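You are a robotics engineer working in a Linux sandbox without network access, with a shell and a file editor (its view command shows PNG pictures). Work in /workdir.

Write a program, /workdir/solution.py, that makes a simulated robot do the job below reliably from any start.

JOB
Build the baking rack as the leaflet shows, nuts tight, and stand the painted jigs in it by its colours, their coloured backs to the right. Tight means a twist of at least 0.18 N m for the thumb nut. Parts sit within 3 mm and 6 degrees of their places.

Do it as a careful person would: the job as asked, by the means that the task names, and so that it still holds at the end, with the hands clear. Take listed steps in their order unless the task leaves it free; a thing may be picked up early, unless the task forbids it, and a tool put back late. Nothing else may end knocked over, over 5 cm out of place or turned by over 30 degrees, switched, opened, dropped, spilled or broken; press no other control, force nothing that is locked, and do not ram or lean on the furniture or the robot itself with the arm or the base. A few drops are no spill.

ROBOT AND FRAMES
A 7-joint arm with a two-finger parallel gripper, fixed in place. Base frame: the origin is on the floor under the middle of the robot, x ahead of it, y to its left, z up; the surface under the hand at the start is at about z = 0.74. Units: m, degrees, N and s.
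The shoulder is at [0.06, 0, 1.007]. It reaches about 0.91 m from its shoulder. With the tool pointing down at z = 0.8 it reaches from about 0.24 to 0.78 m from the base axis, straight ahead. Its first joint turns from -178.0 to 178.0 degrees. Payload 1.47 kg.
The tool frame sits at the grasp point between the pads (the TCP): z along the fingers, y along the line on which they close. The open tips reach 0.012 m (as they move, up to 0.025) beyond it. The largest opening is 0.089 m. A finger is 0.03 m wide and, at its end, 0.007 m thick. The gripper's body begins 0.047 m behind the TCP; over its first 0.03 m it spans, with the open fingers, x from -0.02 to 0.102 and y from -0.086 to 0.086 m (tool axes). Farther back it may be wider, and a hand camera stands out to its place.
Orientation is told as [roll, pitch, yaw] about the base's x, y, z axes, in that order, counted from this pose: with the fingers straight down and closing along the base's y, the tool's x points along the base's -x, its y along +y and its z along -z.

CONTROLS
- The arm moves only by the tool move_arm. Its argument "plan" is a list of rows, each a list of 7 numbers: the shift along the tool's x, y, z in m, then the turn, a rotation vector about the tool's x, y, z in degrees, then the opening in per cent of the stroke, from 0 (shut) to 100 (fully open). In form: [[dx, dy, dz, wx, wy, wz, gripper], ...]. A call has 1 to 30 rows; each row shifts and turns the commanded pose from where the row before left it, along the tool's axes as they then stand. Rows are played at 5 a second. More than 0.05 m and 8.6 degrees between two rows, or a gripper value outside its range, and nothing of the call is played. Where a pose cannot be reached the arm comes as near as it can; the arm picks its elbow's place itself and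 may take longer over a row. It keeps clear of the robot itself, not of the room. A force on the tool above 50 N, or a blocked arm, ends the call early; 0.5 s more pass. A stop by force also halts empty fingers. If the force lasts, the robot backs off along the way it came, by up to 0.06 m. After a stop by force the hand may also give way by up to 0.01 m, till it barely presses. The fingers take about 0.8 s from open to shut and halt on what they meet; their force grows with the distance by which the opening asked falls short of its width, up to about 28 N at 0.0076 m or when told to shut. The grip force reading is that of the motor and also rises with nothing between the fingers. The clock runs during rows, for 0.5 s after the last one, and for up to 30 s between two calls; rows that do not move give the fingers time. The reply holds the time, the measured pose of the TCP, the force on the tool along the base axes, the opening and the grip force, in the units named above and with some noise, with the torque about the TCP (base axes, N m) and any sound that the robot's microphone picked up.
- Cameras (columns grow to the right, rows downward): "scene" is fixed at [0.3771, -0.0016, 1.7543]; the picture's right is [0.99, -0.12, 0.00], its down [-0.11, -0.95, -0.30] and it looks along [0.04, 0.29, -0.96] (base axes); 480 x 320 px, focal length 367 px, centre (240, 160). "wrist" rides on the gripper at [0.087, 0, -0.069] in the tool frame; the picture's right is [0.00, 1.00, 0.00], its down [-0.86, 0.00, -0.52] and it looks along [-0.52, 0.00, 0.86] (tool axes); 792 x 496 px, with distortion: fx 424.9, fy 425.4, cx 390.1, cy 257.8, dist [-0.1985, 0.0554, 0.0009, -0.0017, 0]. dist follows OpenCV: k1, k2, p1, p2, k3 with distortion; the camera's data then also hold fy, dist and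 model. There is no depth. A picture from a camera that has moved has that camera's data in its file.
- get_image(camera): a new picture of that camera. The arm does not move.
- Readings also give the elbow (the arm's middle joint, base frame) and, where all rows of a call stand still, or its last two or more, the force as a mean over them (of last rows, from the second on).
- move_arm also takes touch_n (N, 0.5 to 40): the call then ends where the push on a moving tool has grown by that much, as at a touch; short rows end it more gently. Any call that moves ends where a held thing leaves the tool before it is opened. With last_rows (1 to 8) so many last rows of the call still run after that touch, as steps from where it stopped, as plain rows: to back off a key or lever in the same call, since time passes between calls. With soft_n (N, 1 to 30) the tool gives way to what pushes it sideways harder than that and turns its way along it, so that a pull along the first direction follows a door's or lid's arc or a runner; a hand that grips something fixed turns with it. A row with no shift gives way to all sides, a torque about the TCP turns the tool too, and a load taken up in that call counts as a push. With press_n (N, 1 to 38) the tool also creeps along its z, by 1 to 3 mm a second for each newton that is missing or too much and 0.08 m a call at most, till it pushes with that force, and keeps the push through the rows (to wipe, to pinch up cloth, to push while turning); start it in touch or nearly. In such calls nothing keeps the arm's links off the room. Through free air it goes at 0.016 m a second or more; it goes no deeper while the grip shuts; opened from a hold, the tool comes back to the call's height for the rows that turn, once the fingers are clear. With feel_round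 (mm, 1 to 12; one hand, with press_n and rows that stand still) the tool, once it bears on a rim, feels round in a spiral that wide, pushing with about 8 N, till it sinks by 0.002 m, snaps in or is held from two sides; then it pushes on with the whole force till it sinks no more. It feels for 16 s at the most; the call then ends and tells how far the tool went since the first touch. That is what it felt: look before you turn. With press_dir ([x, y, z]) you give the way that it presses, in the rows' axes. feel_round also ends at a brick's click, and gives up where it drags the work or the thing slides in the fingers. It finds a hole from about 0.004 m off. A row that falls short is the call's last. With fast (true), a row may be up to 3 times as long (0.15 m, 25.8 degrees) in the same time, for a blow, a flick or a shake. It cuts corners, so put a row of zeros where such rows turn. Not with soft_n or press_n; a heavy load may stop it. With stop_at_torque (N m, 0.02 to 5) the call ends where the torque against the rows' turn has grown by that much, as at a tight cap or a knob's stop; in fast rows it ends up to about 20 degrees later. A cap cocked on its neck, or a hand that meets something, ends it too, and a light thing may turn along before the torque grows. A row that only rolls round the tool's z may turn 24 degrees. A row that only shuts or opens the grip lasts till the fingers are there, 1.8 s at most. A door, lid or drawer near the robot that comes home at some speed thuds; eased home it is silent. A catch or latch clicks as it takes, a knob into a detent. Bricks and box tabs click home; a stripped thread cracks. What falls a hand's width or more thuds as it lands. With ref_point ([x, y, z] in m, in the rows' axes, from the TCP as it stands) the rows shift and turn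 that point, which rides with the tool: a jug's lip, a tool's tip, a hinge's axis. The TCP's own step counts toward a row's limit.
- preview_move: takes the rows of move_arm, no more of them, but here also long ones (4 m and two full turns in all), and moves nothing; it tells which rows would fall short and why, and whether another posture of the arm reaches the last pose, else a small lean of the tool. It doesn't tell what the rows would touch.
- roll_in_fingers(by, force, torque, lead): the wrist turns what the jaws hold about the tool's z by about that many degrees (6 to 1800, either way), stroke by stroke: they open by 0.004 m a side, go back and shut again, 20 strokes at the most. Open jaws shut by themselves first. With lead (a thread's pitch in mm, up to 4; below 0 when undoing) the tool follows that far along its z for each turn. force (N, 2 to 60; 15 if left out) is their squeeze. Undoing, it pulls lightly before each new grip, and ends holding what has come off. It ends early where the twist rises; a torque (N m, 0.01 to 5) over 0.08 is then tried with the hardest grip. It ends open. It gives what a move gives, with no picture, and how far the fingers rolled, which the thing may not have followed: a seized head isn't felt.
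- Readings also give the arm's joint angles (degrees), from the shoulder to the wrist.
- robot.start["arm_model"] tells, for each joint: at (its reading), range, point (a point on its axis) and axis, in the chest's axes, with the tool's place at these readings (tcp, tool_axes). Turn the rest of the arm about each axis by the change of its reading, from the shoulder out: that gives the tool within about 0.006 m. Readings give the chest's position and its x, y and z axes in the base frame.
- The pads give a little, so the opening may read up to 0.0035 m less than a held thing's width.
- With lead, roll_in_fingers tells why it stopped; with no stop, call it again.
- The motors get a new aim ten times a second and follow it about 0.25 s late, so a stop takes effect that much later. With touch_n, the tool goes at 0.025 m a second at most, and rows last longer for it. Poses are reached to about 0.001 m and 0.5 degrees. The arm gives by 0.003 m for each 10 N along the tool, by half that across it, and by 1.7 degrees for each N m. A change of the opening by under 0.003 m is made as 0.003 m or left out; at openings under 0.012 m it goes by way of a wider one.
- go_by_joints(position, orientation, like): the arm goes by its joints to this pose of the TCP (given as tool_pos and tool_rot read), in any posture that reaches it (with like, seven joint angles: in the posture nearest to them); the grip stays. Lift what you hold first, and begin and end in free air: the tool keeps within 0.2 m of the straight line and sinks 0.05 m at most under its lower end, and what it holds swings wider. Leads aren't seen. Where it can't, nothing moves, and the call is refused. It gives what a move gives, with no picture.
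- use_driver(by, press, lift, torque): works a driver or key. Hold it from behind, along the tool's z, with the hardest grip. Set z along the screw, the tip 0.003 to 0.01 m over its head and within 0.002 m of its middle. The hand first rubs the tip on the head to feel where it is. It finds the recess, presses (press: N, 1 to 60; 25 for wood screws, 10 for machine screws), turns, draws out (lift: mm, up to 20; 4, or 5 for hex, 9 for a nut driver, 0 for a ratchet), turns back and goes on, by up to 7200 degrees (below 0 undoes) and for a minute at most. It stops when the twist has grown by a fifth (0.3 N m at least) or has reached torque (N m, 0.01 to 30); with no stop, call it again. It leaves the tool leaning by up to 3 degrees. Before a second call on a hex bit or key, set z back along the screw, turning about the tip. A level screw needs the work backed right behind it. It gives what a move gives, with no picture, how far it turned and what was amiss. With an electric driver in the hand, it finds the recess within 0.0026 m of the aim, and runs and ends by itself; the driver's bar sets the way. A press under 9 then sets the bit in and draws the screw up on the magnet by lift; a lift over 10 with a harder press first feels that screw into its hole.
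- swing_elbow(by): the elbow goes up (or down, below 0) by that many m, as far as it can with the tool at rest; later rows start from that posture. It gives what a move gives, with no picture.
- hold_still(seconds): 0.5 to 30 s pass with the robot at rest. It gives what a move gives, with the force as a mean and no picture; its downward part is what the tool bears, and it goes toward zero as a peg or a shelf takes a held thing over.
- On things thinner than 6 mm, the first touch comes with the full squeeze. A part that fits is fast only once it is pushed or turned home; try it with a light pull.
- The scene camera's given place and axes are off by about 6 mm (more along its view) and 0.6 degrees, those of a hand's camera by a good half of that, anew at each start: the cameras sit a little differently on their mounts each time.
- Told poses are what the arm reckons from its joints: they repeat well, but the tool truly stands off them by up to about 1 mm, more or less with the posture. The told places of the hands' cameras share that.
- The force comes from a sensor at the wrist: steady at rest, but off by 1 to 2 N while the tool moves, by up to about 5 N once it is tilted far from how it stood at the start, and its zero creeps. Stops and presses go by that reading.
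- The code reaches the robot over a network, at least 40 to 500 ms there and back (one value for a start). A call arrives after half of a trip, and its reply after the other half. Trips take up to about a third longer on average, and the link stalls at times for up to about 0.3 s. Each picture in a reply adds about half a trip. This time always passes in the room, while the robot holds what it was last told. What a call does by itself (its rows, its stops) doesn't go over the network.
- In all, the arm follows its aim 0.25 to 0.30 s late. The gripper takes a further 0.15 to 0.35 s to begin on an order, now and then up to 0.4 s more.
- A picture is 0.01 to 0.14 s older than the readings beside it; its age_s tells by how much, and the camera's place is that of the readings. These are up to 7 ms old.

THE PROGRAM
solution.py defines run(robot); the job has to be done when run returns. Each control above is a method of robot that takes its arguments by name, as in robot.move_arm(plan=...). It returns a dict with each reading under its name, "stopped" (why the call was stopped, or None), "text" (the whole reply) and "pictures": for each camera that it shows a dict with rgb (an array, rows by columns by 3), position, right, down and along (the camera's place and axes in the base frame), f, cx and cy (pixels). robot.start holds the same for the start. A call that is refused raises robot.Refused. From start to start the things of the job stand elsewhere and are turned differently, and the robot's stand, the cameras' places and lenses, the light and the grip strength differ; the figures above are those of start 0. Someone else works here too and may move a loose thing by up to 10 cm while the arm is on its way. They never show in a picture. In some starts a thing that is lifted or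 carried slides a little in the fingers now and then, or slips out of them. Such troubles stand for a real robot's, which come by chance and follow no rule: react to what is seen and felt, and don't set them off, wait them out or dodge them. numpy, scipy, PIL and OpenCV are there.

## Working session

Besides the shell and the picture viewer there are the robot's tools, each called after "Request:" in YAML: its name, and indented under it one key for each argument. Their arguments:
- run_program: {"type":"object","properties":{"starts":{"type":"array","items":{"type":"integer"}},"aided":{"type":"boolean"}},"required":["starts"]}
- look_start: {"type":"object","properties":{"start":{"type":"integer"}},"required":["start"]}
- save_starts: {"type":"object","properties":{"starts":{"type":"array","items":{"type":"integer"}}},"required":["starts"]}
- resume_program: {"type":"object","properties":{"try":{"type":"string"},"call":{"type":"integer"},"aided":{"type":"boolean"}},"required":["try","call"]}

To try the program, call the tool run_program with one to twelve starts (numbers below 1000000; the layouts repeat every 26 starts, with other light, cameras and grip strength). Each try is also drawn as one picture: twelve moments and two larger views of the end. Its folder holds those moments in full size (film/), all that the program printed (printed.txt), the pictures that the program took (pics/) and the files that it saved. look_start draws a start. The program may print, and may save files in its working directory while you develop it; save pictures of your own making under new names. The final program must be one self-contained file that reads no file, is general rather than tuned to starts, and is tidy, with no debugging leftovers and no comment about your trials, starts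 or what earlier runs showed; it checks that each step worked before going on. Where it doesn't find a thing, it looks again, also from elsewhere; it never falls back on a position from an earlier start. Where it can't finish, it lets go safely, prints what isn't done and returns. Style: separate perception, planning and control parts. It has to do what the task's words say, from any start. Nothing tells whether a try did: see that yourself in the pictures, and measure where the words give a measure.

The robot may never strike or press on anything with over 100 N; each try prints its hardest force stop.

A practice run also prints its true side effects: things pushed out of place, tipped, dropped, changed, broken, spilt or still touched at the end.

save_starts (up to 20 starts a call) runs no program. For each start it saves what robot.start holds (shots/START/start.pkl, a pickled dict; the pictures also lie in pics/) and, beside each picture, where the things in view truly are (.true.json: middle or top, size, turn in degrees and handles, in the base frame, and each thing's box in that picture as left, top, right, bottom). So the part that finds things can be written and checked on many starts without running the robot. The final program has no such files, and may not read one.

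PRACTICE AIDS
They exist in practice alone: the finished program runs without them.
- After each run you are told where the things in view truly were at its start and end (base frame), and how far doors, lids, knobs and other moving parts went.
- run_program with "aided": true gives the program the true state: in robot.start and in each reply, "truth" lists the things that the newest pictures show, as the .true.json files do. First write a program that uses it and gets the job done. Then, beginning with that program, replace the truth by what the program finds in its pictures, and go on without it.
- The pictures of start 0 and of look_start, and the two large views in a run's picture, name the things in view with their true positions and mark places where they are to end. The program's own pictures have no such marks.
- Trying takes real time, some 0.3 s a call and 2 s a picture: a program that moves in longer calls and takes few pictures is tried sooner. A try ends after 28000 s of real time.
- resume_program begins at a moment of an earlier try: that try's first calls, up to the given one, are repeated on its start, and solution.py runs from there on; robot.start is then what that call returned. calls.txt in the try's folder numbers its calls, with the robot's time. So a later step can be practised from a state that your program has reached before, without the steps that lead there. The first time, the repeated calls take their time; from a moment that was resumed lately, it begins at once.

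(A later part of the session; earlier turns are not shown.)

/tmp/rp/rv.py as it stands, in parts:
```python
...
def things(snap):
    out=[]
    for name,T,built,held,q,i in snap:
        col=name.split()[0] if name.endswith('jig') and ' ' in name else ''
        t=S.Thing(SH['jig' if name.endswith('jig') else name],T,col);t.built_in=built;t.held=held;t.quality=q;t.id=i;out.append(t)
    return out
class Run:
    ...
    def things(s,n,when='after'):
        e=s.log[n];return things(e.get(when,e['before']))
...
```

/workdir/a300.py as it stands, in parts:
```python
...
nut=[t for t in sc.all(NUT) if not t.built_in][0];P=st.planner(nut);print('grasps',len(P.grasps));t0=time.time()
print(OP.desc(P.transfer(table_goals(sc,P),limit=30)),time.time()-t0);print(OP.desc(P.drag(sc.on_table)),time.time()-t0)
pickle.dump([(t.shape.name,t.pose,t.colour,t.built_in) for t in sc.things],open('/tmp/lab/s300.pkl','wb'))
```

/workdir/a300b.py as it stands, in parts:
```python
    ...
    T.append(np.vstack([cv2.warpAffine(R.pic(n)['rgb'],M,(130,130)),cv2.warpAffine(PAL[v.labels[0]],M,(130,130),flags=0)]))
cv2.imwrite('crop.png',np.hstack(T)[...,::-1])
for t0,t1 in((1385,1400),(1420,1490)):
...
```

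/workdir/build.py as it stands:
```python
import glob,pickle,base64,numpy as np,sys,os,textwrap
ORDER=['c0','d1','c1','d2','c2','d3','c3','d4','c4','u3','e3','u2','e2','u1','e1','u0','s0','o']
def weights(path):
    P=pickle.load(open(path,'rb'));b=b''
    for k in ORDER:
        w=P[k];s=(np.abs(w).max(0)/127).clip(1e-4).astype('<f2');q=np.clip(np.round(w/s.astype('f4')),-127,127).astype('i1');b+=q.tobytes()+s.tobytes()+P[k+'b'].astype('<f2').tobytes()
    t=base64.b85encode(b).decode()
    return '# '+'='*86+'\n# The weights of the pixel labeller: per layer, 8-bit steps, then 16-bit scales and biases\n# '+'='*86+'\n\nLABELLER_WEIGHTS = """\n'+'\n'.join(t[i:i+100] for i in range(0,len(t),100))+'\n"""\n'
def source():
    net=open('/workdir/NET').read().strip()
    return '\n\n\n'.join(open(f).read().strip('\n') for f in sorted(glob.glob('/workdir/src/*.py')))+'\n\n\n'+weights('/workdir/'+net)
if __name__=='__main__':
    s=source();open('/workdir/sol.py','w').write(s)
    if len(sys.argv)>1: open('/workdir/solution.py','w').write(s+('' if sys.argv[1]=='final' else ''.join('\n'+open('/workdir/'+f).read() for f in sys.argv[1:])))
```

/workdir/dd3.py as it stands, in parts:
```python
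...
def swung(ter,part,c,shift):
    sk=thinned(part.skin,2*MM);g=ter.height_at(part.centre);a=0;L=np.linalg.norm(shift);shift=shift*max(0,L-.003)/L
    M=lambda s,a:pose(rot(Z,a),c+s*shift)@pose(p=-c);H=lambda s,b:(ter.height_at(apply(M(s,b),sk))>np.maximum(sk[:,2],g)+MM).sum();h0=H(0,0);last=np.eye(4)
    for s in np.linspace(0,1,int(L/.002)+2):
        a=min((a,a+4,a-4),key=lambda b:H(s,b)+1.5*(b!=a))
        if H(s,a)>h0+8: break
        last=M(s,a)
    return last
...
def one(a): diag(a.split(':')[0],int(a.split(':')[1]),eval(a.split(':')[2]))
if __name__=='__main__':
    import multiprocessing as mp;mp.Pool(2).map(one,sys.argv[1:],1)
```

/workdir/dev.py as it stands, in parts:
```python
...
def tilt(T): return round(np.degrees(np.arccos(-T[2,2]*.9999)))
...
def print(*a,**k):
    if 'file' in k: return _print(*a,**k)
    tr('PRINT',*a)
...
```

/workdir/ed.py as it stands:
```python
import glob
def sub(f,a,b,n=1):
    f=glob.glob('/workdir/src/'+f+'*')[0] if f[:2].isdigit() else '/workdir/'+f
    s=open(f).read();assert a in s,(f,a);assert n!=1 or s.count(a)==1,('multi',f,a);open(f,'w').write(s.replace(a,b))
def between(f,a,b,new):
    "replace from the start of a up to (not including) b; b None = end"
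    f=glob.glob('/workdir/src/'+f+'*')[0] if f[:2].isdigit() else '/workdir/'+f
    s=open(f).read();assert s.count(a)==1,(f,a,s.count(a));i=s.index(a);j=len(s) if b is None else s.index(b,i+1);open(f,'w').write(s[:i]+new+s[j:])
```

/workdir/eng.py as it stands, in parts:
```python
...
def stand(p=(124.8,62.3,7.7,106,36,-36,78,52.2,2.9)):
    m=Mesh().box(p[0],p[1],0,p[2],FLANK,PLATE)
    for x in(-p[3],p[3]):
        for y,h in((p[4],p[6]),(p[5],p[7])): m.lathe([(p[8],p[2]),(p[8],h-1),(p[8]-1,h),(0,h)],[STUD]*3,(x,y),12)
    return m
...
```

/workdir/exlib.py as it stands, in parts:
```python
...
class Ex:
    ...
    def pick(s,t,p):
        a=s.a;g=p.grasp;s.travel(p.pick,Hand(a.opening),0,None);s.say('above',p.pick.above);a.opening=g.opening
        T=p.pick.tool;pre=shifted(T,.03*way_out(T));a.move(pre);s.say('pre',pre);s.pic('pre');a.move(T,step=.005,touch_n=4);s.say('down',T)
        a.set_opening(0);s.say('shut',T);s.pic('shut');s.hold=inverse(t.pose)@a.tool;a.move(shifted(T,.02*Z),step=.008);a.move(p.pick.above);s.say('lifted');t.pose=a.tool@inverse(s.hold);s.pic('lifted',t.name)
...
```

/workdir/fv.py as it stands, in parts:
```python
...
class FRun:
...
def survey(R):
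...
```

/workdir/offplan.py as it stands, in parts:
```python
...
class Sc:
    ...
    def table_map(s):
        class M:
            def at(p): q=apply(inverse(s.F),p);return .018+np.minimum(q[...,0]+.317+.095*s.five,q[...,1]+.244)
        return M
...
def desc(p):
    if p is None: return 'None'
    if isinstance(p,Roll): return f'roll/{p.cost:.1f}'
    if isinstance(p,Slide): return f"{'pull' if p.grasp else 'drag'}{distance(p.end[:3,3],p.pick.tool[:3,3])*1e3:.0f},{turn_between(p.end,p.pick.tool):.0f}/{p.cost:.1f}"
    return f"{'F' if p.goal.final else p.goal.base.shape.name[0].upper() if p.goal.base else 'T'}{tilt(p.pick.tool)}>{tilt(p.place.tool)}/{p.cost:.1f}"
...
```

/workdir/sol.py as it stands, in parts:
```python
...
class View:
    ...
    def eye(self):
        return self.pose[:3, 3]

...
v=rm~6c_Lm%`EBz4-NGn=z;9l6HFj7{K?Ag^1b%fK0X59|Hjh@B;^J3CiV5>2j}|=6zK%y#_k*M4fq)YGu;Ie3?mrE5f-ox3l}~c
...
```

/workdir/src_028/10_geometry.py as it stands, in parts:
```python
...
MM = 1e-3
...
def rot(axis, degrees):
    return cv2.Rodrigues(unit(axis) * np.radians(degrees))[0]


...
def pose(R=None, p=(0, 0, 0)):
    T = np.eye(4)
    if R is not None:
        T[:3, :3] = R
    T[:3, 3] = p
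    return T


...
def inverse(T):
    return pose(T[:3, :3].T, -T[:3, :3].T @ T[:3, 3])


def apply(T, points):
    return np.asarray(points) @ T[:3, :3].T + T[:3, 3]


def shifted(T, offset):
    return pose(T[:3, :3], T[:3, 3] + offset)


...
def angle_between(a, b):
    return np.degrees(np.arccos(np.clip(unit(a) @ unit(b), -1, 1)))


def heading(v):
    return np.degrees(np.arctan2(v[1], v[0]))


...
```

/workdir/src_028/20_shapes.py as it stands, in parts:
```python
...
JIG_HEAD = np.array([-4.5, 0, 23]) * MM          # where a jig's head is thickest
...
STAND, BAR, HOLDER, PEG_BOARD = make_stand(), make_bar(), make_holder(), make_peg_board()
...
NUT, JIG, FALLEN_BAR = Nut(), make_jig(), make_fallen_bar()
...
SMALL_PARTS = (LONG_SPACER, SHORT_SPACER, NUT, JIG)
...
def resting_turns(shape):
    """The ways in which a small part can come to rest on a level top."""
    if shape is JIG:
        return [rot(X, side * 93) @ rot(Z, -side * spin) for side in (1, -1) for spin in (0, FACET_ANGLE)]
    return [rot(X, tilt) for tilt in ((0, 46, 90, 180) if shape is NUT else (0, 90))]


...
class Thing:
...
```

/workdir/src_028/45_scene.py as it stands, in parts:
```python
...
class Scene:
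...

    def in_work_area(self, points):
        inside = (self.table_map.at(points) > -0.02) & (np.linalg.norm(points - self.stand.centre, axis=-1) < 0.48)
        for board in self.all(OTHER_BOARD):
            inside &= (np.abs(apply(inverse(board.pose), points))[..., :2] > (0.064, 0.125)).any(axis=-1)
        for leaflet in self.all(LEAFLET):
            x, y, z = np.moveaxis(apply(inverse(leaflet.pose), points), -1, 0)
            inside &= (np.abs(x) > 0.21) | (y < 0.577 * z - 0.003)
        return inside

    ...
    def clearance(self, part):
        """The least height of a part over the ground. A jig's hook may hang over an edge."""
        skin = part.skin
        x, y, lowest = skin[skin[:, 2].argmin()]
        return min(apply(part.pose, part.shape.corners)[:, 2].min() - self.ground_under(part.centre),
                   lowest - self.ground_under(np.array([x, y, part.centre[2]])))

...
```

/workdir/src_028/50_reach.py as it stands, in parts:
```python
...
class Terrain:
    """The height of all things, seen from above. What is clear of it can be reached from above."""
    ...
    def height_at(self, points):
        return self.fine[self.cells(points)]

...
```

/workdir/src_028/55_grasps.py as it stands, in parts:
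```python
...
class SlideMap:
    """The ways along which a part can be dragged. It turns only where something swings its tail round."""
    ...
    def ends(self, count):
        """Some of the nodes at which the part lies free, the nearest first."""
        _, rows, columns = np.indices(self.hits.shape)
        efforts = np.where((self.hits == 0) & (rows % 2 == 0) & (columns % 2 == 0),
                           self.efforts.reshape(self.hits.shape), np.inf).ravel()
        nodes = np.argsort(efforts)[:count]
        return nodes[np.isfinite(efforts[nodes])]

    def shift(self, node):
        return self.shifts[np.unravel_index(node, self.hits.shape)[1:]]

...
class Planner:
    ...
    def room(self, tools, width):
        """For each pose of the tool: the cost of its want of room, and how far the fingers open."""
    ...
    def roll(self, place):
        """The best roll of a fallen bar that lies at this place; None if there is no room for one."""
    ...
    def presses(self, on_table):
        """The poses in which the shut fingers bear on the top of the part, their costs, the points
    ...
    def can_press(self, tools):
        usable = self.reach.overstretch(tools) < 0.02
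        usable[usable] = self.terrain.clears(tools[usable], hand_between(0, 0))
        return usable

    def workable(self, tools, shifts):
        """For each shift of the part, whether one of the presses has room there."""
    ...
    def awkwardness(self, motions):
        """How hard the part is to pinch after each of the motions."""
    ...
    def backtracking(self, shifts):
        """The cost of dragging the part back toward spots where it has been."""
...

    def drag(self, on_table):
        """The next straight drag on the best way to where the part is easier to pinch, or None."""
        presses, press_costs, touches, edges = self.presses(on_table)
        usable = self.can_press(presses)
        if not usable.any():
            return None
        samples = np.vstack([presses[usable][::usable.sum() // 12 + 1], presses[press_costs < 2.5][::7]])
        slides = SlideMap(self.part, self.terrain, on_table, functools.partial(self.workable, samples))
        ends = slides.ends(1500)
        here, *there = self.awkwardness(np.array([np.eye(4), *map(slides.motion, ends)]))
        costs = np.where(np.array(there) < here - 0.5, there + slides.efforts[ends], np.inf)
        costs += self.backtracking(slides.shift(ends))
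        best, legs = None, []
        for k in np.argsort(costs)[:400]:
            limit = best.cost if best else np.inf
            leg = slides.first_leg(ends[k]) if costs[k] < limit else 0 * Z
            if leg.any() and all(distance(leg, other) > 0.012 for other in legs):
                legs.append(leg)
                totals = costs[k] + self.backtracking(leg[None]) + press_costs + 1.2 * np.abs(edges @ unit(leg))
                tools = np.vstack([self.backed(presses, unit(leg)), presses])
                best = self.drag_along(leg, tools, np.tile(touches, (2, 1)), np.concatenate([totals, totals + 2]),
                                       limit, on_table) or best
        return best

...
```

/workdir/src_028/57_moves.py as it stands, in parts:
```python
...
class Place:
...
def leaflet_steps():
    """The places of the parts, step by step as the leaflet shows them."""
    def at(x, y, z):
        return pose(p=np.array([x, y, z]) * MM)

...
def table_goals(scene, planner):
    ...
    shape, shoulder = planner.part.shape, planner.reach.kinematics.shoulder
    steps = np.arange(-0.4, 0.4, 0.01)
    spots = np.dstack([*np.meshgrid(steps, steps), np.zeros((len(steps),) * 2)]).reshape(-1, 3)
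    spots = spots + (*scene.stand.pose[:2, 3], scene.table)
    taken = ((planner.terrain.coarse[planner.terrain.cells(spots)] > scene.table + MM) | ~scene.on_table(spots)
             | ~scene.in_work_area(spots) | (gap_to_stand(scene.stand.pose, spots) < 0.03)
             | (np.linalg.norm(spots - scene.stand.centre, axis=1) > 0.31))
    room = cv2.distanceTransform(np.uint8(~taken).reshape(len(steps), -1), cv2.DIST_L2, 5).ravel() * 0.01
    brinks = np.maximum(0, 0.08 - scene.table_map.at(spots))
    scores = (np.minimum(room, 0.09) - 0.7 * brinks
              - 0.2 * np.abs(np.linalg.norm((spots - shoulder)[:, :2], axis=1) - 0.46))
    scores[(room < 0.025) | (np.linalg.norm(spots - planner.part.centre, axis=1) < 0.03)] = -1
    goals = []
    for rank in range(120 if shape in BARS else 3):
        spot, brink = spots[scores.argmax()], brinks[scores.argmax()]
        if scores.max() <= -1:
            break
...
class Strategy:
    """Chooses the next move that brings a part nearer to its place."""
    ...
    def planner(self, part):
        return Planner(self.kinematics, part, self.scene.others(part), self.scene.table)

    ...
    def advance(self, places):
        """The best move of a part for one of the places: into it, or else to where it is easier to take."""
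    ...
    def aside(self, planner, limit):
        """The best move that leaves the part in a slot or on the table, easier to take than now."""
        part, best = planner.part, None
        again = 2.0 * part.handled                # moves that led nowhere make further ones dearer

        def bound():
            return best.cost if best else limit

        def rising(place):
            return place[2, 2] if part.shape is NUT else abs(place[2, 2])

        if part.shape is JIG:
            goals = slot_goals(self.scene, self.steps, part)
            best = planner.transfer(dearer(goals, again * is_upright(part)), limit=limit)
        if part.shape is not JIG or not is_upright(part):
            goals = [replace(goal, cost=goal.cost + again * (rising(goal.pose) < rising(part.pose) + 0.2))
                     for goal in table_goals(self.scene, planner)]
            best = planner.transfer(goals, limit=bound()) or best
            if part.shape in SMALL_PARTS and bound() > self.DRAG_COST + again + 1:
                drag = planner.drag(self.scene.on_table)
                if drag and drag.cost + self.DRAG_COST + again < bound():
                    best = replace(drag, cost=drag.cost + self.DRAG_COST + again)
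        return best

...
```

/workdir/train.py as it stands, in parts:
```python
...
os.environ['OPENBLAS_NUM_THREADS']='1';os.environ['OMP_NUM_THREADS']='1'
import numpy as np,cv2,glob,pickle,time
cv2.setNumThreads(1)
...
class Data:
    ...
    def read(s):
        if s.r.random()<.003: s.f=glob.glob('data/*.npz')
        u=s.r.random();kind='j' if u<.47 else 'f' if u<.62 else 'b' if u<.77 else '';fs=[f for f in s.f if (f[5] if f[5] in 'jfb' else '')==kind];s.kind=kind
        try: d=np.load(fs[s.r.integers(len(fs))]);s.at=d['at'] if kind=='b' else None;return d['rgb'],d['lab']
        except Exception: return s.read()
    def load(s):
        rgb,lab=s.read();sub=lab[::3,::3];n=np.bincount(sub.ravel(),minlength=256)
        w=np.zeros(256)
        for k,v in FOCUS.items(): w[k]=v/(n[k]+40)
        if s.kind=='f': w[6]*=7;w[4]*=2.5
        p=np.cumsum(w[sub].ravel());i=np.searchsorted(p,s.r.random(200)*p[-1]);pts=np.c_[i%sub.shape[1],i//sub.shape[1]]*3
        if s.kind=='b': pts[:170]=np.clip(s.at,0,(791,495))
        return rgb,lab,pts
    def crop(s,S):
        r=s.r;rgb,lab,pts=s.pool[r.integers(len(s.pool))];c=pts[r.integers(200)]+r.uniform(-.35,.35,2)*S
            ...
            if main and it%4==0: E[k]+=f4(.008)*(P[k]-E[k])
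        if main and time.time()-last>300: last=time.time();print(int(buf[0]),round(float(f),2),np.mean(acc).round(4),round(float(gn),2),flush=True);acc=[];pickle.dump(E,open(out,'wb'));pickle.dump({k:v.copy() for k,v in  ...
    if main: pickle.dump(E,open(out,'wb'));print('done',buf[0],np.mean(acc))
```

```bash
cd /workdir; grep -n "def nut" -A8 eng.py; grep -n "^def render" -A3 eng.py; cat > paste.py <<'E'
"""nuts in any pose, drawn or cut out of pictures, pasted into training pictures"""
import numpy as np,cv2,glob,pickle,os
f4=np.float32
def un(v): return v/np.linalg.norm(v,axis=-1,keepdims=True)
def drawn(r):
    s=np.exp(r.uniform(np.log(1.15),np.log(3.6)));n=int(31*s)+6;g=(np.arange(2*n)-n+.5)/2/s
    c=r.uniform(-1,.75);a=r.uniform(0,6.283);z=np.array([np.cos(a)*np.sqrt(1-c*c),np.sin(a)*np.sqrt(1-c*c),c]);x=un(np.cross(z,r.normal(size=3)));R=np.array([x,np.cross(z,x),z])
    O=np.dstack([*np.meshgrid(g,g),np.full((2*n,2*n),30.)])@R.T;d=-R[:,2];A=d[0]**2+d[1]**2+1e-9;B=O[...,0]*d[0]+O[...,1]*d[1];C=O[...,0]**2+O[...,1]**2
    T=np.full(B.shape,99.);N=np.zeros(O.shape);L=np.full(B.shape,255,'u1');K=np.ones(B.shape)
    for rad,z0,z1,side in((12.4,-2.1,7.4,12),(7,-7.4,-2.1,COLLAR)):
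        D=B*B-A*(C-rad*rad);t=(-B-np.sqrt(np.maximum(D,0)))/A;P=O+t[...,None]*d;m=(D>0)&(P[...,2]>z0)&(P[...,2]<z1)&(t<T)
        th=np.arctan2(P[...,1],P[...,0]);th=th+(rad>10)*r.uniform(0,.22)*np.sin(36*th);T[m]=t[m];N[m]=np.dstack([np.cos(th),np.sin(th),0*th])[m];L[m]=side;K[m]=r.uniform(.55,1)
        zz=z1 if d[2]<0 else z0;t=(zz-O[...,2])/d[2];P=O+t[...,None]*d;q=np.hypot(P[...,0],P[...,1]);m=(q<rad)&(t<T)
        T[m]=t[m];N[m]=(0,0,-np.sign(d[2]));L[m]=13;K[m]=1
        rim=m&((q>rad-.5)|(q<3.6));N[rim]=un(N[rim]+.7*np.dstack([P[...,0]/q,P[...,1]/q,0*q])[rim]*np.sign(q[rim]-5)[:,None])
        if rad>10 and zz<0: K[m]*=1-r.uniform(0,.35)*np.exp(-np.maximum(q[m]-7,0)/1.3)
        h=m&(q<2.9);L[h]=8;K[h]=r.uniform(.05,.2)+r.uniform(0,.6)*np.clip((P[h][:,:2]@d[:2])/2.9/np.sqrt(A),0,1)*min(1,2*np.sqrt(A))
    N=N@R;up=un(np.array([0,0,1])+r.normal(size=3)*[.45,.45,0]);l=un(up+r.normal(size=3)*.4);hv=un(l+[0,0,1]);face=np.sign(c)*z
    lum=lambda N:.45+.5*np.maximum(N@l,0)+sp*np.maximum(N@hv,0)**k
    sp=r.uniform(0,1.3);k=r.uniform(6,40);v=lum(N)*K*r.uniform(85,175);refl=2*N[...,2:]*N-[0,0,1]
    tint=np.clip(-(refl@up),0,1)[...,None]*r.uniform(0,1)*np.array([.15,-.03,-.3]);im=np.minimum(v[...,None]*(1+tint)*np.array([1,1,r.uniform(.92,1.02)]),255)
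    al=(L!=255).astype(f4);dn=lambda x:cv2.resize(x.astype(f4),(n,n),interpolation=cv2.INTER_AREA)
    sg=r.uniform(.45,.9);im,al=cv2.GaussianBlur(dn(im*al[...,None]),(0,0),sg),cv2.GaussianBlur(dn(al),(0,0),sg);lab=L[::2,::2].copy();lab[(al<.5)]=255;lab[(al>=.5)&(lab==255)]=12
    return im+al[...,None]*r.normal(size=(n,n,1))*r.uniform(0,2),al,lab
COLLAR=12
CUTS=pickle.load(open('cuts.pkl','rb')) if os.path.exists('cuts.pkl') else []
def cut(r):
    im,lab=CUTS[r.integers(len(CUTS))];k=r.integers(4);im,lab=np.rot90(im,k).astype(f4),np.rot90(lab,k).copy();al=cv2.GaussianBlur((lab!=255).astype(f4),(0,0),.55)
    return im*al[...,None]*r.uniform(.85,1.15),al,lab
def paste(rgb,lab,r,count=7):
    rgb,lab=rgb.astype(f4),lab.copy();w=np.zeros(256);w[[4,5,6,7,1,2,3]]=(3,1,2,4,.25,.4,.05);sub=lab[::4,::4];p=np.cumsum(w[sub].ravel());at=[]
    for _ in range(count*2 if p[-1]>0 else 0):
        im,al,L=drawn(r) if r.random()<.65 or not CUTS else cut(r);n=len(al);i=np.searchsorted(p,r.random()*p[-1]);c=np.array([i%sub.shape[1],i//sub.shape[1]])*4+r.integers(-n//3,n//3+1,2);x,y=c-n//2
        if min(x,y)<12 or x+n>780 or y+n>484 or np.isin(lab[y:y+n,x:x+n],(12,13)).any() or len(at)>=count: continue
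        a=np.s_[y:y+n,x:x+n];front=np.isin(lab[a],(21,6) if r.random()<.3 else (21,));vis=1-cv2.GaussianBlur(front.astype(f4),(0,0),.6)
        if (al*vis).sum()<.45*al.sum(): continue
        b=np.s_[y-12:y+n+12,x-12:x+n+12];sh=np.roll(cv2.GaussianBlur(np.pad(al,12),(0,0),min(5,n*r.uniform(.03,.09))),r.integers(-4,5,2),(0,1));rgb[b]*=(1-r.uniform(0,.5)*sh)[...,None]
        rgb[a]=rgb[a]*(1-al*vis)[...,None]+im*vis[...,None];m=(L!=255)&~front;lab[a][m]=L[m];at.append(c)
    return rgb.clip(0,255).astype('u1'),lab,np.array(at)
if __name__=='__main__':
    r=np.random.default_rng(0);F=glob.glob('data/j*.npz');C=[]
    for f in ([] if CUTS else r.choice(F,1500,False)):
        d=np.load(f);lab=d['lab'];m=np.isin(lab,(12,13)).astype('u1');rgb=None
        for ct in cv2.findContours(m,cv2.RETR_EXTERNAL,cv2.CHAIN_APPROX_NONE)[0]:
            x,y,w,h=cv2.boundingRect(ct);n=max(w,h)+6;x,y=x+w//2-n//2,y+h//2-n//2;ar=cv2.contourArea(ct)
            if not(32<n<110) or min(x,y)<2 or x+n>790 or y+n>494 or min(w,h)<.7*max(w,h) or ar<.93*cv2.contourArea(cv2.convexHull(ct)) or np.isin(lab[y:y+n,x:x+n],(21,255,6,9)).any(): continue
            k=cv2.drawContours(np.zeros_like(m),[ct],0,1,-1)[y:y+n,x:x+n];rgb=d['rgb'] if rgb is None else rgb;C.append((rgb[y:y+n,x:x+n].copy(),np.where(k,lab[y:y+n,x:x+n],255).astype('u1')))
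    if C: CUTS=C;pickle.dump(C,open('cuts.pkl','wb'))
    print(len(CUTS));T=[];import time;t0=time.time()
    for f in r.choice(F,6):
        d=np.load(f);T.append(paste(d['rgb'],d['lab'],r)[0])
    print(time.time()-t0);cv2.imwrite('crop.png',np.vstack([np.hstack(T[k:k+2]) for k in(0,2)])[...,::-1])
E
OPENBLAS_NUM_THREADS=1 python paste.py
```

```text
64:def nut(p=(12.4,12.1,2.9,-2.1,7,.6,7.4)):
65-    R,r,b,zh,rc,ch,h=p
66-    return Mesh().lathe([(0,-h),(b,-h),(rc,-h),(rc,zh),(r,zh),(R,zh+ch),(R,h-ch),(r,h),(b,h),(0,h)],[HOLE,KNURL,KNURL,KNURL,KNURL,KNURL,KNURL,NUT_TOP,HOLE])
67-def board(p=(53.5,114,12)): return Mesh().box(p[0],p[1],0,p[2],BOARD,BOARD)
68-def leaflet(p=(210,300)):
69-    m=Mesh();T=rot(X,60);r=[rect(p[0],p[1]/2,0,(0,p[1]/2+6)),rect(0,0,0,(0,p[1]/2+6))]
70-    return m.loft([x@T.T for x in r],[LEAFLET],-1)
71-JZ=np.array([0.5,5,10,16,22,27,31,35,38.3])
72-JP=np.r_[[-.9,1.8,3.55,5,6.2,7.05,7,6.6,5.2],[-7.5,-10.3,-12.6,-14.7,-15.4,-14.2,-11.5,-6.8,-1.3],[3,4.3,5.4,5.9,6.1,6,5.4,4.2,2.2],[-4.2,-4.6,-5.3,-5.8,-5.9,-5.1,-3.5,-.8,2.4],[40,3.25,-4.2,2.75,2.9,-8.2,4,-29.5,8.4,-14,8.5,26.7,2.1,0,28.9,3.4,5.9]]
192:def render(cam,m,T,lab,dep,ids=None,id=0,back=BLUE):
193-    ray=rays(cam);F=(apply(T,np.array(m.F))-cam.p)@cam.R;N=np.cross(F[:,2]-F[:,0],F[:,3]-F[:,1]);d=(N*F.mean(1)).sum(1)
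194-    t=np.linspace(0,1,12)[:-1,None,None,None];E=(F*(1-t)+np.roll(F,-1,1)*t).transpose(1,0,2,3).reshape(len(F),-1,3)
195-    uv=cam.project(E@cam.R.T+cam.p);out=(E[...,2]<.01)|(np.linalg.norm(E[...,:2],axis=2)>1.6*E[...,2]);big=np.ptp(F,axis=1).max(1)>.1
609
0.8920924663543701
```

View /workdir/crop.png

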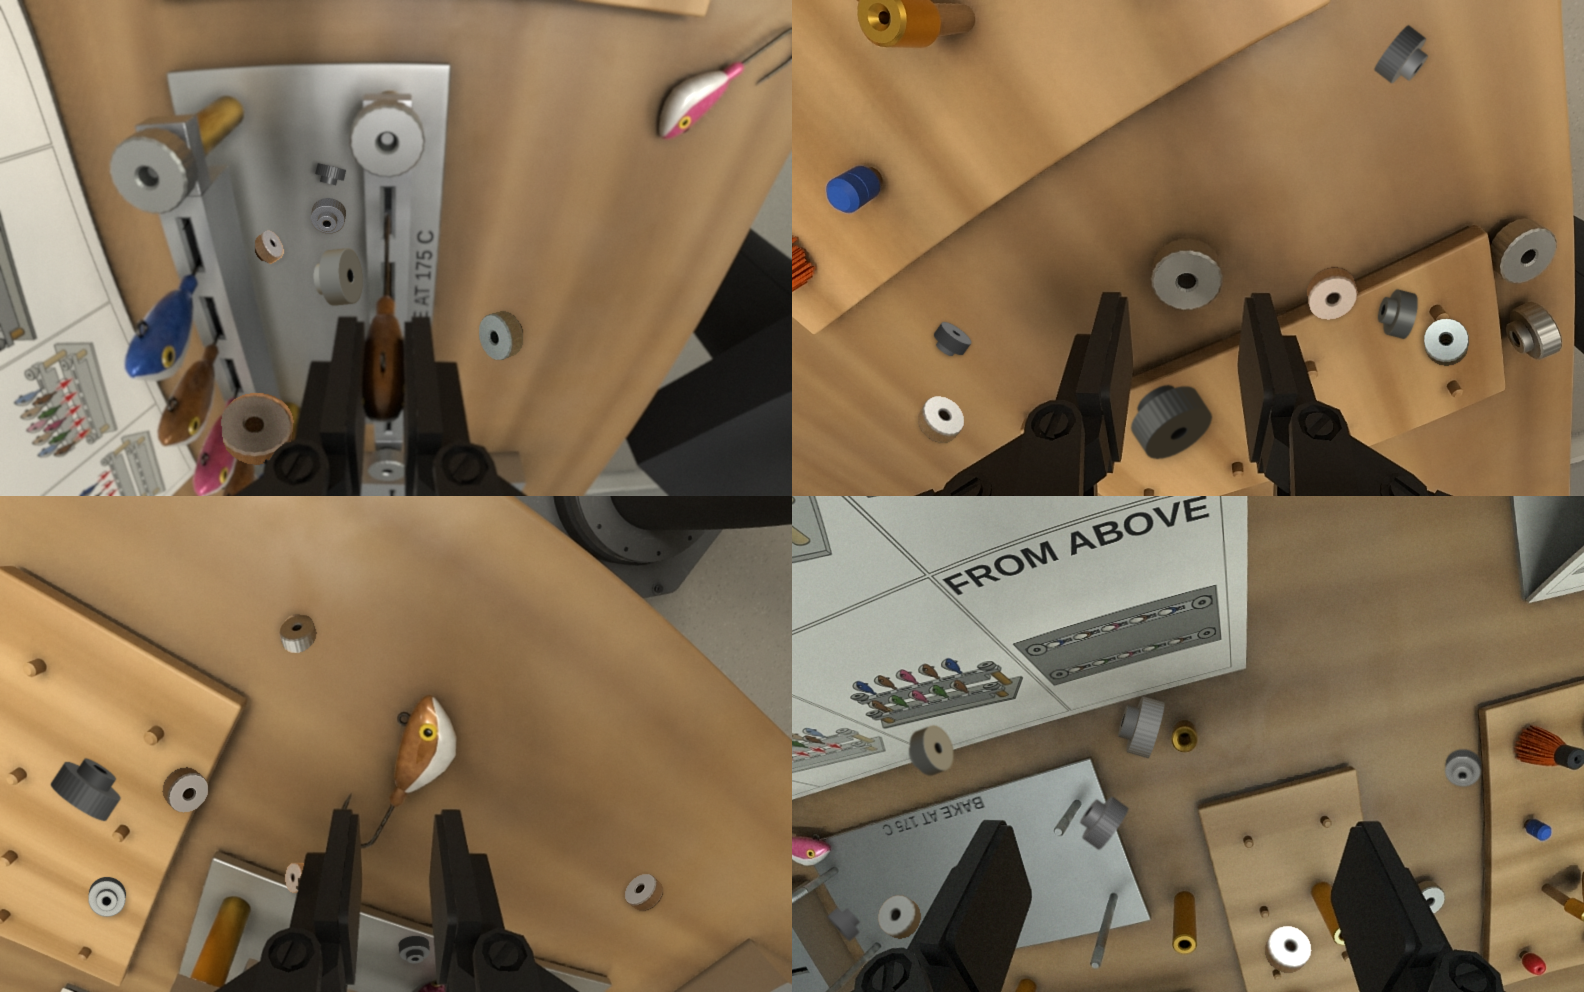

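```bash
cd /workdir; sed -i 's/^COLLAR=12/COLLAR=13/' paste.py; python - <<'E'
s=open('train.py').read()
s=s.replace("kind='j' if u<.47 else 'f' if u<.62 else 'b' if u<.77 else ''","kind='j' if u<.62 else 'f' if u<.72 else 'b' if u<.82 else ''")
s=s.replace("        rgb,lab=s.read();sub=","        rgb,lab=s.read();at=()\n        if s.kind=='j' and s.r.random()<.33: rgb,lab,at=paste.paste(rgb,lab,s.r)\n        sub=")
s=s.replace("        return rgb,lab,pts\n","        if len(at): pts[:170]=at[s.r.integers(len(at),size=170)]\n        return rgb,lab,pts\n")
s=s.replace("import numpy as np,cv2,glob,pickle,time","import numpy as np,cv2,glob,pickle,time,paste").replace("last>300","last>120")
open('train.py','w').write(s)
E
nohup python train.py net7.pkl 24 0.0007 net6.pkl > train7.log 2>&1 &
sleep 15; cat train7.log; ps aux | grep train.py | head -3; sed -n 305,349p src/20_shapes.py
```

```text
agent    21644  0.0  0.0   4324  2688 ?        S    08:43   0:00 grep train.py
NUT, JIG, FALLEN_BAR = Nut(), make_jig(), make_fallen_bar()
BARS = (BAR, FALLEN_BAR)
SMALL_PARTS = (LONG_SPACER, SHORT_SPACER, NUT, JIG)
GOOD_FIT = 0.35                                   # the least quality of a fit that counts as found


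def resting_turns(shape):
    """The ways in which a small part can come to rest on a level top."""
    if shape is JIG:
        return [rot(X, side * 93) @ rot(Z, -side * spin) for side in (1, -1) for spin in (0, FACET_ANGLE)]
    return [rot(X, tilt) for tilt in ((0, 46, 90, 180) if shape is NUT else (0, 90))]


@dataclass(eq=False)
class Thing:
    shape: Shape
    pose: np.ndarray
    colour: str = ""
    views: list = field(default_factory=list)     # the pictures that show it where it now is
    quality: float = 1.0                          # of its fit to them
    handled: float = 0                            # how often the hand has moved it
    doubts: int = 0                               # how often a last look has upset a plan for it
    failed_picks: list = field(default_factory=list)
    trail: list = field(default_factory=list)     # the spots from which it has been dragged
    idle_runs: int = 0                            # how often a nut was turned without getting tight
    tight: bool = False
    built_in: bool = False

    @property
    def name(self):
        return f"{self.colour} {self.shape.name}".strip()

    @property
    def sure(self):
        return self.built_in or self.quality > GOOD_FIT and len(self.failed_picks) < 2

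    @property
    def centre(self):
        return apply(self.pose, JIG_HEAD) if self.shape is JIG else self.pose[:3, 3]

    @property
    def skin(self):
        return apply(self.pose, self.shape.skin)
```

```bash
cd /workdir; cat > drop.py <<'E'
"""parts dropped in and round the rack: is there a move?"""
import os,sys;os.environ['OPENBLAS_NUM_THREADS']='1'
from fv import *
import offplan as OP
def scene(stage):
    R=FRun('28_300');sc,kin=survey(R);steps=leaflet_steps();sc.things=[t for t in sc.things if t.shape is not BAR]
    for k,p in enumerate(itertools.chain(*steps)):
        if k<stage: p.part=Thing(p.shape,sc.stand.pose@p.pose,p.colour);p.part.built_in=True;sc.things.append(p.part)
    return sc,Strategy(kin,sc,steps),list(itertools.chain(*steps))[stage]
def case(stage,T):
    sc,st,p=scene(stage);t=Thing(p.shape,sc.stand.pose@T,p.colour);sc.things.append(t);return sc,st,p,t
def cases(seed,n):
    r=np.random.default_rng(seed);k=0
    while k<n:
        stage=int(r.choice([9,9,11,13,16,18]));sc,st,p=scene(stage);zone=r.choice(['chan','chan','rear','left','front'])
        x,y=dict(chan=(r.uniform(-110,110),r.uniform(-27,27)),rear=(r.uniform(-110,110),r.uniform(64,100)),left=(r.uniform(-165,-127),r.uniform(-60,60)),front=(r.uniform(-110,110),r.uniform(-85,-64)))[zone]
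        turns=resting_turns(p.shape);Rm=rot(Z,r.uniform(0,360))@turns[r.integers(len(turns))];T=pose(Rm,np.array([x,y,0])*MM-Rm@(JIG_HEAD if p.shape is JIG else 0*Z));T[2,3]=(.0078 if zone=='chan' else 0)-(p.shape.corners@Rm[2]).min()
        ter=Terrain(sc.things,sc.table,np.zeros(3));sk=apply(sc.stand.pose@T,p.shape.skin)
        if (ter.height_at(sk)>np.maximum(sk[:,2],sc.table+.0085*(zone=='chan'))+.0015).sum()>2: continue
        k+=1;yield stage,zone,T
if __name__=='__main__':
    for k,(stage,zone,T) in enumerate(cases(int(sys.argv[1]),int(sys.argv[2]))):
        if len(sys.argv)>3 and str(k) not in sys.argv[3:]: continue
        sc,st,p,t=case(stage,T);t0=time.process_time();m=st.advance([p]);ax=T[:3,2]
        print(k,stage,t.name,zone,(apply(inverse(sc.stand.pose),t.centre)[:2]*1e3).round(),'tilt',round(angle_between(ax,Z)),'head',round(heading(ax)),OP.desc(m),'%.0fs'%(time.process_time()-t0),flush=True)
E
timeout 200 python drop.py 0 36
```

```text
0 9 nut chan [38.  8.] tilt 90 head 158 drag106,0/12.4 3s
1 18 green jig chan [-16.   6.] tilt 93 head -167 None 0s
2 11 bronze jig rear [-101.   90.] tilt 93 head -177 drag141,0/12.7 4s
3 13 bronze jig front [ 14. -80.] tilt 93 head 177 drag57,0/9.1 9s
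4 9 nut front [ 13. -79.] tilt 46 head 59 T11>1/4.9 0s
5 9 nut chan [-97.  -6.] tilt 180 head -139 drag9,0/23.9 2s
6 13 bronze jig front [-94. -75.] tilt 93 head 178 drag60,0/9.6 10s
7 9 nut rear [-90.  85.] tilt 46 head -24 drag184,0/11.8 2s
8 13 bronze jig rear [95. 89.] tilt 93 head -14 drag43,0/13.3 5s
9 9 nut rear [-37.  98.] tilt 0 head 0 F1>1/2.0 0s
10 11 bronze jig front [-94. -85.] tilt 93 head 119 T5>5/8.8 8s
11 9 nut rear [-73.  85.] tilt 0 head 0 F1>1/0.8 0s
12 11 bronze jig chan [43.  5.] tilt 93 head -20 None 2s
13 9 nut chan [51.  4.] tilt 46 head 5 drag99,0/11.9 4s
14 9 nut rear [83. 86.] tilt 0 head 0 F1>1/0.7 0s
15 16 green jig front [ 65. -78.] tilt 93 head -2 drag45,0/9.2 9s
16 11 bronze jig front [ 74. -85.] tilt 93 head -11 drag28,0/9.0 8s
17 9 nut front [ 26. -79.] tilt 90 head 49 T1>1/6.9 0s
18 9 nut left [-151.   28.] tilt 180 head 130 T15>15/13.4 3s
19 9 nut front [-81. -82.] tilt 46 head -123 T16>30/3.5 2s
20 9 nut rear [-10.  86.] tilt 46 head 129 drag49,0/12.7 3s
```

```bash
cd /workdir; cat > drop2.py <<'E'
from drop import *
SC={}
def jig(stage,x,y,head,side=1):
    if stage not in SC: SC[stage]=scene(stage)
    sc,st,p=SC[stage];sc.things=[t for t in sc.things if t.built_in or t.shape not in SMALL_PARTS]
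    R0=resting_turns(JIG)[0 if side>0 else 2];Rm=rot(Z,head-heading(R0[:,2]))@R0;T=pose(Rm,np.array([x,y,0])*MM-Rm@JIG_HEAD);T[2,3]=.0078-(JIG.corners@Rm[2]).min()
    t=Thing(JIG,sc.stand.pose@T,p.colour);sc.things.append(t);return sc,st,p,t
if __name__=='__main__':
  for a in((11,43,5,-20),(14,-20,0,175)):
    sc,st,p,t=jig(*a);P=st.planner(t);presses,pc,to,ed=P.presses(sc.on_table);us=P.can_press(presses);print(a,'presses',us.sum(),'grasps',len(P.grasps))
    if not us.any(): continue
    samples=np.vstack([presses[us][::us.sum()//12+1],presses[pc<2.5][::7]]);M=SlideMap(t,P.terrain,sc.on_table,functools.partial(P.workable,samples));S=inverse(sc.stand.pose)
    ok=np.flatnonzero(np.isfinite(M.efforts));xy=apply(S,t.centre+M.shift(ok))*1e3;print(' reach',len(ok),xy.min(0).round(),xy.max(0).round(),'start hits',M.hits.flat[M.start])
    e=M.ends(1500);xy=apply(S,t.centre+M.shift(e))*1e3;aw=P.awkwardness(np.array([np.eye(4),*map(M.motion,e)]));print(' ends',len(e),xy.min(0).round(),xy.max(0).round(),aw[0],aw[1:].min(),xy[aw[1:].argmin()].round())
    line=np.array([sc.stand.pose[:3,:3]@((x-a[1])*MM,-a[2]*MM,0) for x in range(-150,151,10)]);print(' workable',''.join('#' if w else '.' for w in P.workable(samples,line)));print(' anypress',''.join('#' if w else '.' for w in P.workable(presses[pc<2][::3],line)))
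    print(' awk',P.awkwardness(np.array([pose(p=s) for s in line])).round(0).astype(int).tolist())
E
timeout 100 python drop2.py; cat train7.log
```

```text
(11, 43, 5, -20) presses 26 grasps 0
 reach 465 [-70. -16.  14.] [103.  12.  14.] start hits 11
 ends 50 [-70.  -9.  14.] [78.  5. 14.] 10.0 10.0 [36. -2. 14.]
 workable #####.....##############....###
 anypress ####.......############.....###
 awk [10, 10, 10, 10, 10, 10, 10, 10, 10, 10, 10, 10, 10, 10, 10, 10, 10, 10, 10, 10, 10, 10, 10, 10, 10, 10, 10, 10, 10, 7, 4]
(14, -20, 0, 175) presses 11 grasps 0
 reach 26642 [-222. -251.   14.] [231. 110.  15.] start hits 0
 ends 1500 [-218. -226.   14.] [100. 106.  15.] 10.0 1.1428571428571428 [ -84. -106.   14.]
 workable #####################....######
 anypress ####................##.#.######
 awk [4, 5, 6, 10, 10, 10, 10, 10, 10, 10, 10, 10, 10, 10, 10, 10, 10, 10, 10, 10, 10, 10, 10, 10, 10, 10, 10, 10, 10, 10, 4]
129830
2587 0.08 0.7175 2.7
4465 0.17 0.6816 6.44
```

```bash
cd /workdir; cat > drop3.py <<'E'
from drop2 import *
for a in((11,43,5,-20),(14,-20,0,175)):
    sc,st,p,t=jig(*a);P=st.planner(t);presses,pc,to,ed=P.presses(sc.on_table);S=inverse(sc.stand.pose)
    line=np.array([sc.stand.pose[:3,:3]@((x-a[1])*MM,-a[2]*MM,0) for x in range(-150,151,10)])
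    for top in np.unique(to.round(4),axis=0):
        m=(np.abs(to-top).max(1)<1e-3);print((apply(S,top)*1e3).round(),''.join('#' if w else '.' for w in P.workable(presses[m],line)),flush=True)
E
timeout 100 python drop3.py
```

```text
[40.  6. 20.] #####....###############..#####
[-17.   0.  20.] #####................#.#.######
[ 7. -3. 18.] ###..#################.########
[ 31. -13.   9.] ......#########........###.....
```

```bash
cd /workdir; python - <<'E'
from ed import *
sub('55','''    def drag(self, on_table):
        """The next straight drag on the best way to where the part is easier to pinch, or None."""
        presses, press_costs, touches, edges = self.presses(on_table)
        usable = self.can_press(presses)
        if not usable.any():
            return None
        samples = np.vstack([presses[usable][::usable.sum() // 12 + 1], presses[press_costs < 2.5][::7]])
        slides = SlideMap(self.part, self.terrain, on_table, functools.partial(self.workable, samples))
        ends = slides.ends(1500)
        here, *there = self.awkwardness(np.array([np.eye(4), *map(slides.motion, ends)]))
        costs = np.where(np.array(there) < here - 0.5, there + slides.efforts[ends], np.inf)
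        costs += self.backtracking(slides.shift(ends))
''','''    def drag(self, scene, thorough=False):
        """The next straight drag on the best way to where the part is easier to pinch, or None.

        A thorough search also finds ways on which only a few of the presses have room."""
        on_table, centre = scene.on_table, self.part.centre
        presses, press_costs, touches, edges = self.presses(on_table)
        usable = self.can_press(presses)
        if not usable.any():
            return None
        samples = np.vstack([presses[usable][::usable.sum() // 12 + 1], presses[press_costs < 2.5][::7],
                             presses[:None if thorough else 0]])
        slides = SlideMap(self.part, self.terrain, on_table, functools.partial(self.workable, samples))
        ends = slides.ends(1500)
        here, *there = self.awkwardness(np.array([np.eye(4), *map(slides.motion, ends)]))
        costs = np.where(np.array(there) < here - 0.5, there + slides.efforts[ends], np.inf)
        costs += self.backtracking(slides.shift(ends))
        costs += 45 * (scene.brink(centre + slides.shift(ends), 0.045) - scene.brink(centre, 0.045))
''')
sub('45','''    def in_work_area(self, points):''','''    def brink(self, points, margin):
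        """By how much the points lie nearer than the margin to the table's edge."""
        return np.maximum(0, margin - self.table_map.at(points))

    def in_work_area(self, points):''')
sub('57','brinks = np.maximum(0, 0.08 - scene.table_map.at(spots))','brinks = scene.brink(spots, 0.08)')
sub('57','''                drag = planner.drag(self.scene.on_table)
''','''                drag = planner.drag(self.scene)
                if not drag and bound() == self.TOO_DEAR:
                    drag = planner.drag(self.scene, thorough=True)
''')
E
python build.py; sed -i 's/\.drag(sc\.on_table)/.drag(sc)/' *.py; cat dd3.py; cat > drop4.py <<'E'
from drop2 import *
C=((11,43,5,-20),(14,-20,0,175),(13,50,-8,170),(12,-50,-10,10),(17,20,-5,0),(15,-80,0,200))
for k in sys.argv[1:]:
    a=C[int(k)];sc,st,p,t=jig(*a);S=inverse(sc.stand.pose);print(a,end=' ')
    for _ in range(6):
        t0=time.process_time();m=st.aside(st.planner(t),30);print(OP.desc(m),'%.0fs'%(time.process_time()-t0),end=' ',flush=True)
        if not isinstance(m,Slide): break
        t.trail.append(t.centre);t.handled+=.25;t.pose=OP.swung(st,t,m.end[:3,3]-m.pick.tool[:3,3])@t.pose;t.pose=shifted(t.pose,-sc.clearance(t)*Z);print('t%d'%OP.tilt(m.pick.tool),(apply(S,t.centre)[:2]*1e3).round(),end=' ')
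    print()
E
timeout 150 python drop4.py 0 1 2
```

```text
from scn import *
def swung(ter,part,c,shift):
    sk=thinned(part.skin,2*MM);g=ter.height_at(part.centre);a=0;L=np.linalg.norm(shift);shift=shift*max(0,L-.003)/L
    M=lambda s,a:pose(rot(Z,a),c+s*shift)@pose(p=-c);H=lambda s,b:(ter.height_at(apply(M(s,b),sk))>np.maximum(sk[:,2],g)+MM).sum();h0=H(0,0);last=np.eye(4)
    for s in np.linspace(0,1,int(L/.002)+2):
        a=min((a,a+4,a-4),key=lambda b:H(s,b)+1.5*(b!=a))
        if H(s,a)>h0+8: break
        last=M(s,a)
    return last
def diag(r,n,near):
    R,sc,st=load(r,n);loc=lambda t:apply(inverse(sc.stand.pose),t.centre)[:2];p=min(sc.all(JIG),key=lambda t:distance(loc(t),np.array(near)*MM));out=[]
    for t in sc.all(JIG):
        if t is not p and distance(t.centre,p.centre)<.02: sc.things.remove(t)
    for k in range(10):
        P=st.planner(p);m=st.aside(P,30);out.append(OP.desc(m))
        if not isinstance(m,Slide): break
        tip=apply(m.pick.tool,.025*Z);c=min(apply(p.pose,np.array([JIG_HEAD,JIG_NECK,JIG_LOOP])),key=lambda x:distance(x[:2],tip[:2]))
        p.trail.append(p.centre);p.handled+=.25;p.pose=swung(P.terrain,p,c,(m.end-m.pick.tool)[:3,3])@p.pose;out.append('(%d,%d)'%tuple(loc(p)*1e3))
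    print(r,n,*out,flush=True)
def one(a): diag(a.split(':')[0],int(a.split(':')[1]),eval(a.split(':')[2]))
if __name__=='__main__':
    import multiprocessing as mp;mp.Pool(2).map(one,sys.argv[1:],1)
(11, 43, 5, -20) drag9,0/20.3 9s t1 [45. -4.] drag29,0/17.2 8s t1 [74. -8.] drag49,0/16.7 5s t15 [123.  -8.] drag45,0/22.0 6s t45 [159.  20.] drag30,0/13.2 5s t1 [180.  41.] T12>10/11.4 6s 
(14, -20, 0, 175) drag88,0/18.8 7s t30 [-108.   -0.] drag36,0/19.5 6s t58 [-143.   -7.] drag27,0/16.3 6s t15 [-154.  -32.] drag67,0/14.4 7s t1 [-150.  -99.] drag27,0/12.0 7s t1 [-126. -110.] S18>74/7.2 1s 
(13, 50, -8, 170) drag39,0/15.7 9s t15 [89. -5.] drag46,0/15.4 4s t30 [135.  -9.] drag63,0/15.0 4s 
```

```bash
cd /workdir; md5sum solution.py runs/028_start300/solution.py; tail -5 train7.log; ls -la net*.pkl; cat NET; pgrep -af train.py
```

```text
ed0f2e0a7ffdbfadcb08b566606282af  solution.py
ed0f2e0a7ffdbfadcb08b566606282af  runs/028_start300/solution.py
129830
2587 0.08 0.7175 2.7
4465 0.17 0.6816 6.44
6896 0.25 0.68 7.63
8896 0.33 0.6759 7.86
-rw-r--r-- 1 agent agent 193565 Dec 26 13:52 net0.pkl
-rw-r--r-- 1 agent agent 193565 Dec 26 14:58 net1.pkl
-rw-r--r-- 1 agent agent 193565 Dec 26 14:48 net1a.pkl
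-rw-r--r-- 1 agent agent 193565 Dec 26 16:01 net2.pkl
-rw-r--r-- 1 agent agent 308169 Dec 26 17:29 net2w.pkl
-rw-r--r-- 1 agent agent 308169 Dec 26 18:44 net3.pkl
-rw-r--r-- 1 agent agent 308169 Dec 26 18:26 net3a.pkl
-rw-r--r-- 1 agent agent 520858 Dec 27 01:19 net4.pkl
-rw-r--r-- 1 agent agent 520858 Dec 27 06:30 net5.pkl
-rw-r--r-- 1 agent agent 520858 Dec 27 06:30 net5a.pkl
-rw-r--r-- 1 agent agent 520858 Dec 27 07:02 net6.pkl
-rw-r--r-- 1 agent agent 520858 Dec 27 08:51 net7.pkl
-rw-r--r-- 1 agent agent 520858 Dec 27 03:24 netA.pkl
net6.pkl
```

```bash
cd /workdir; wc solution.py; awk 'length>200{print NR": "length}' solution.py | head; grep -n -i -E "start [0-9]|trial|earlier run|debug|TODO|open\(|pickle|np\.load|np\.save|imwrite|truth" solution.py | cut -c1-200 | head -30; diff -r src src_028 | head -120
```

```text
  4730  19734 319325 solution.py
diff -r src/45_scene.py src_028/45_scene.py
49,52d48
<     def brink(self, points, margin):
<         """By how much the points lie nearer than the margin to the table's edge."""
<         return np.maximum(0, margin - self.table_map.at(points))
< 
diff -r src/55_grasps.py src_028/55_grasps.py
428,432c428,429
<     def drag(self, scene, thorough=False):
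<         """The next straight drag on the best way to where the part is easier to pinch, or None.
< 
<         A thorough search also finds ways on which only a few of the presses have room."""
<         on_table, centre = scene.on_table, self.part.centre
---
>     def drag(self, on_table):
>         """The next straight drag on the best way to where the part is easier to pinch, or None."""
437,438c434
<         samples = np.vstack([presses[usable][::usable.sum() // 12 + 1], presses[press_costs < 2.5][::7],
<                              presses[:None if thorough else 0]])
---
>         samples = np.vstack([presses[usable][::usable.sum() // 12 + 1], presses[press_costs < 2.5][::7]])
444d439
<         costs += 45 * (scene.brink(centre + slides.shift(ends), 0.045) - scene.brink(centre, 0.045))
diff -r src/57_moves.py src_028/57_moves.py
114c114
<     brinks = scene.brink(spots, 0.08)
---
>     brinks = np.maximum(0, 0.08 - scene.table_map.at(spots))
259,261c259
<                 drag = planner.drag(self.scene)
<                 if not drag and bound() == self.TOO_DEAR:
<                     drag = planner.drag(self.scene, thorough=True)
---
>                 drag = planner.drag(self.scene.on_table)
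```

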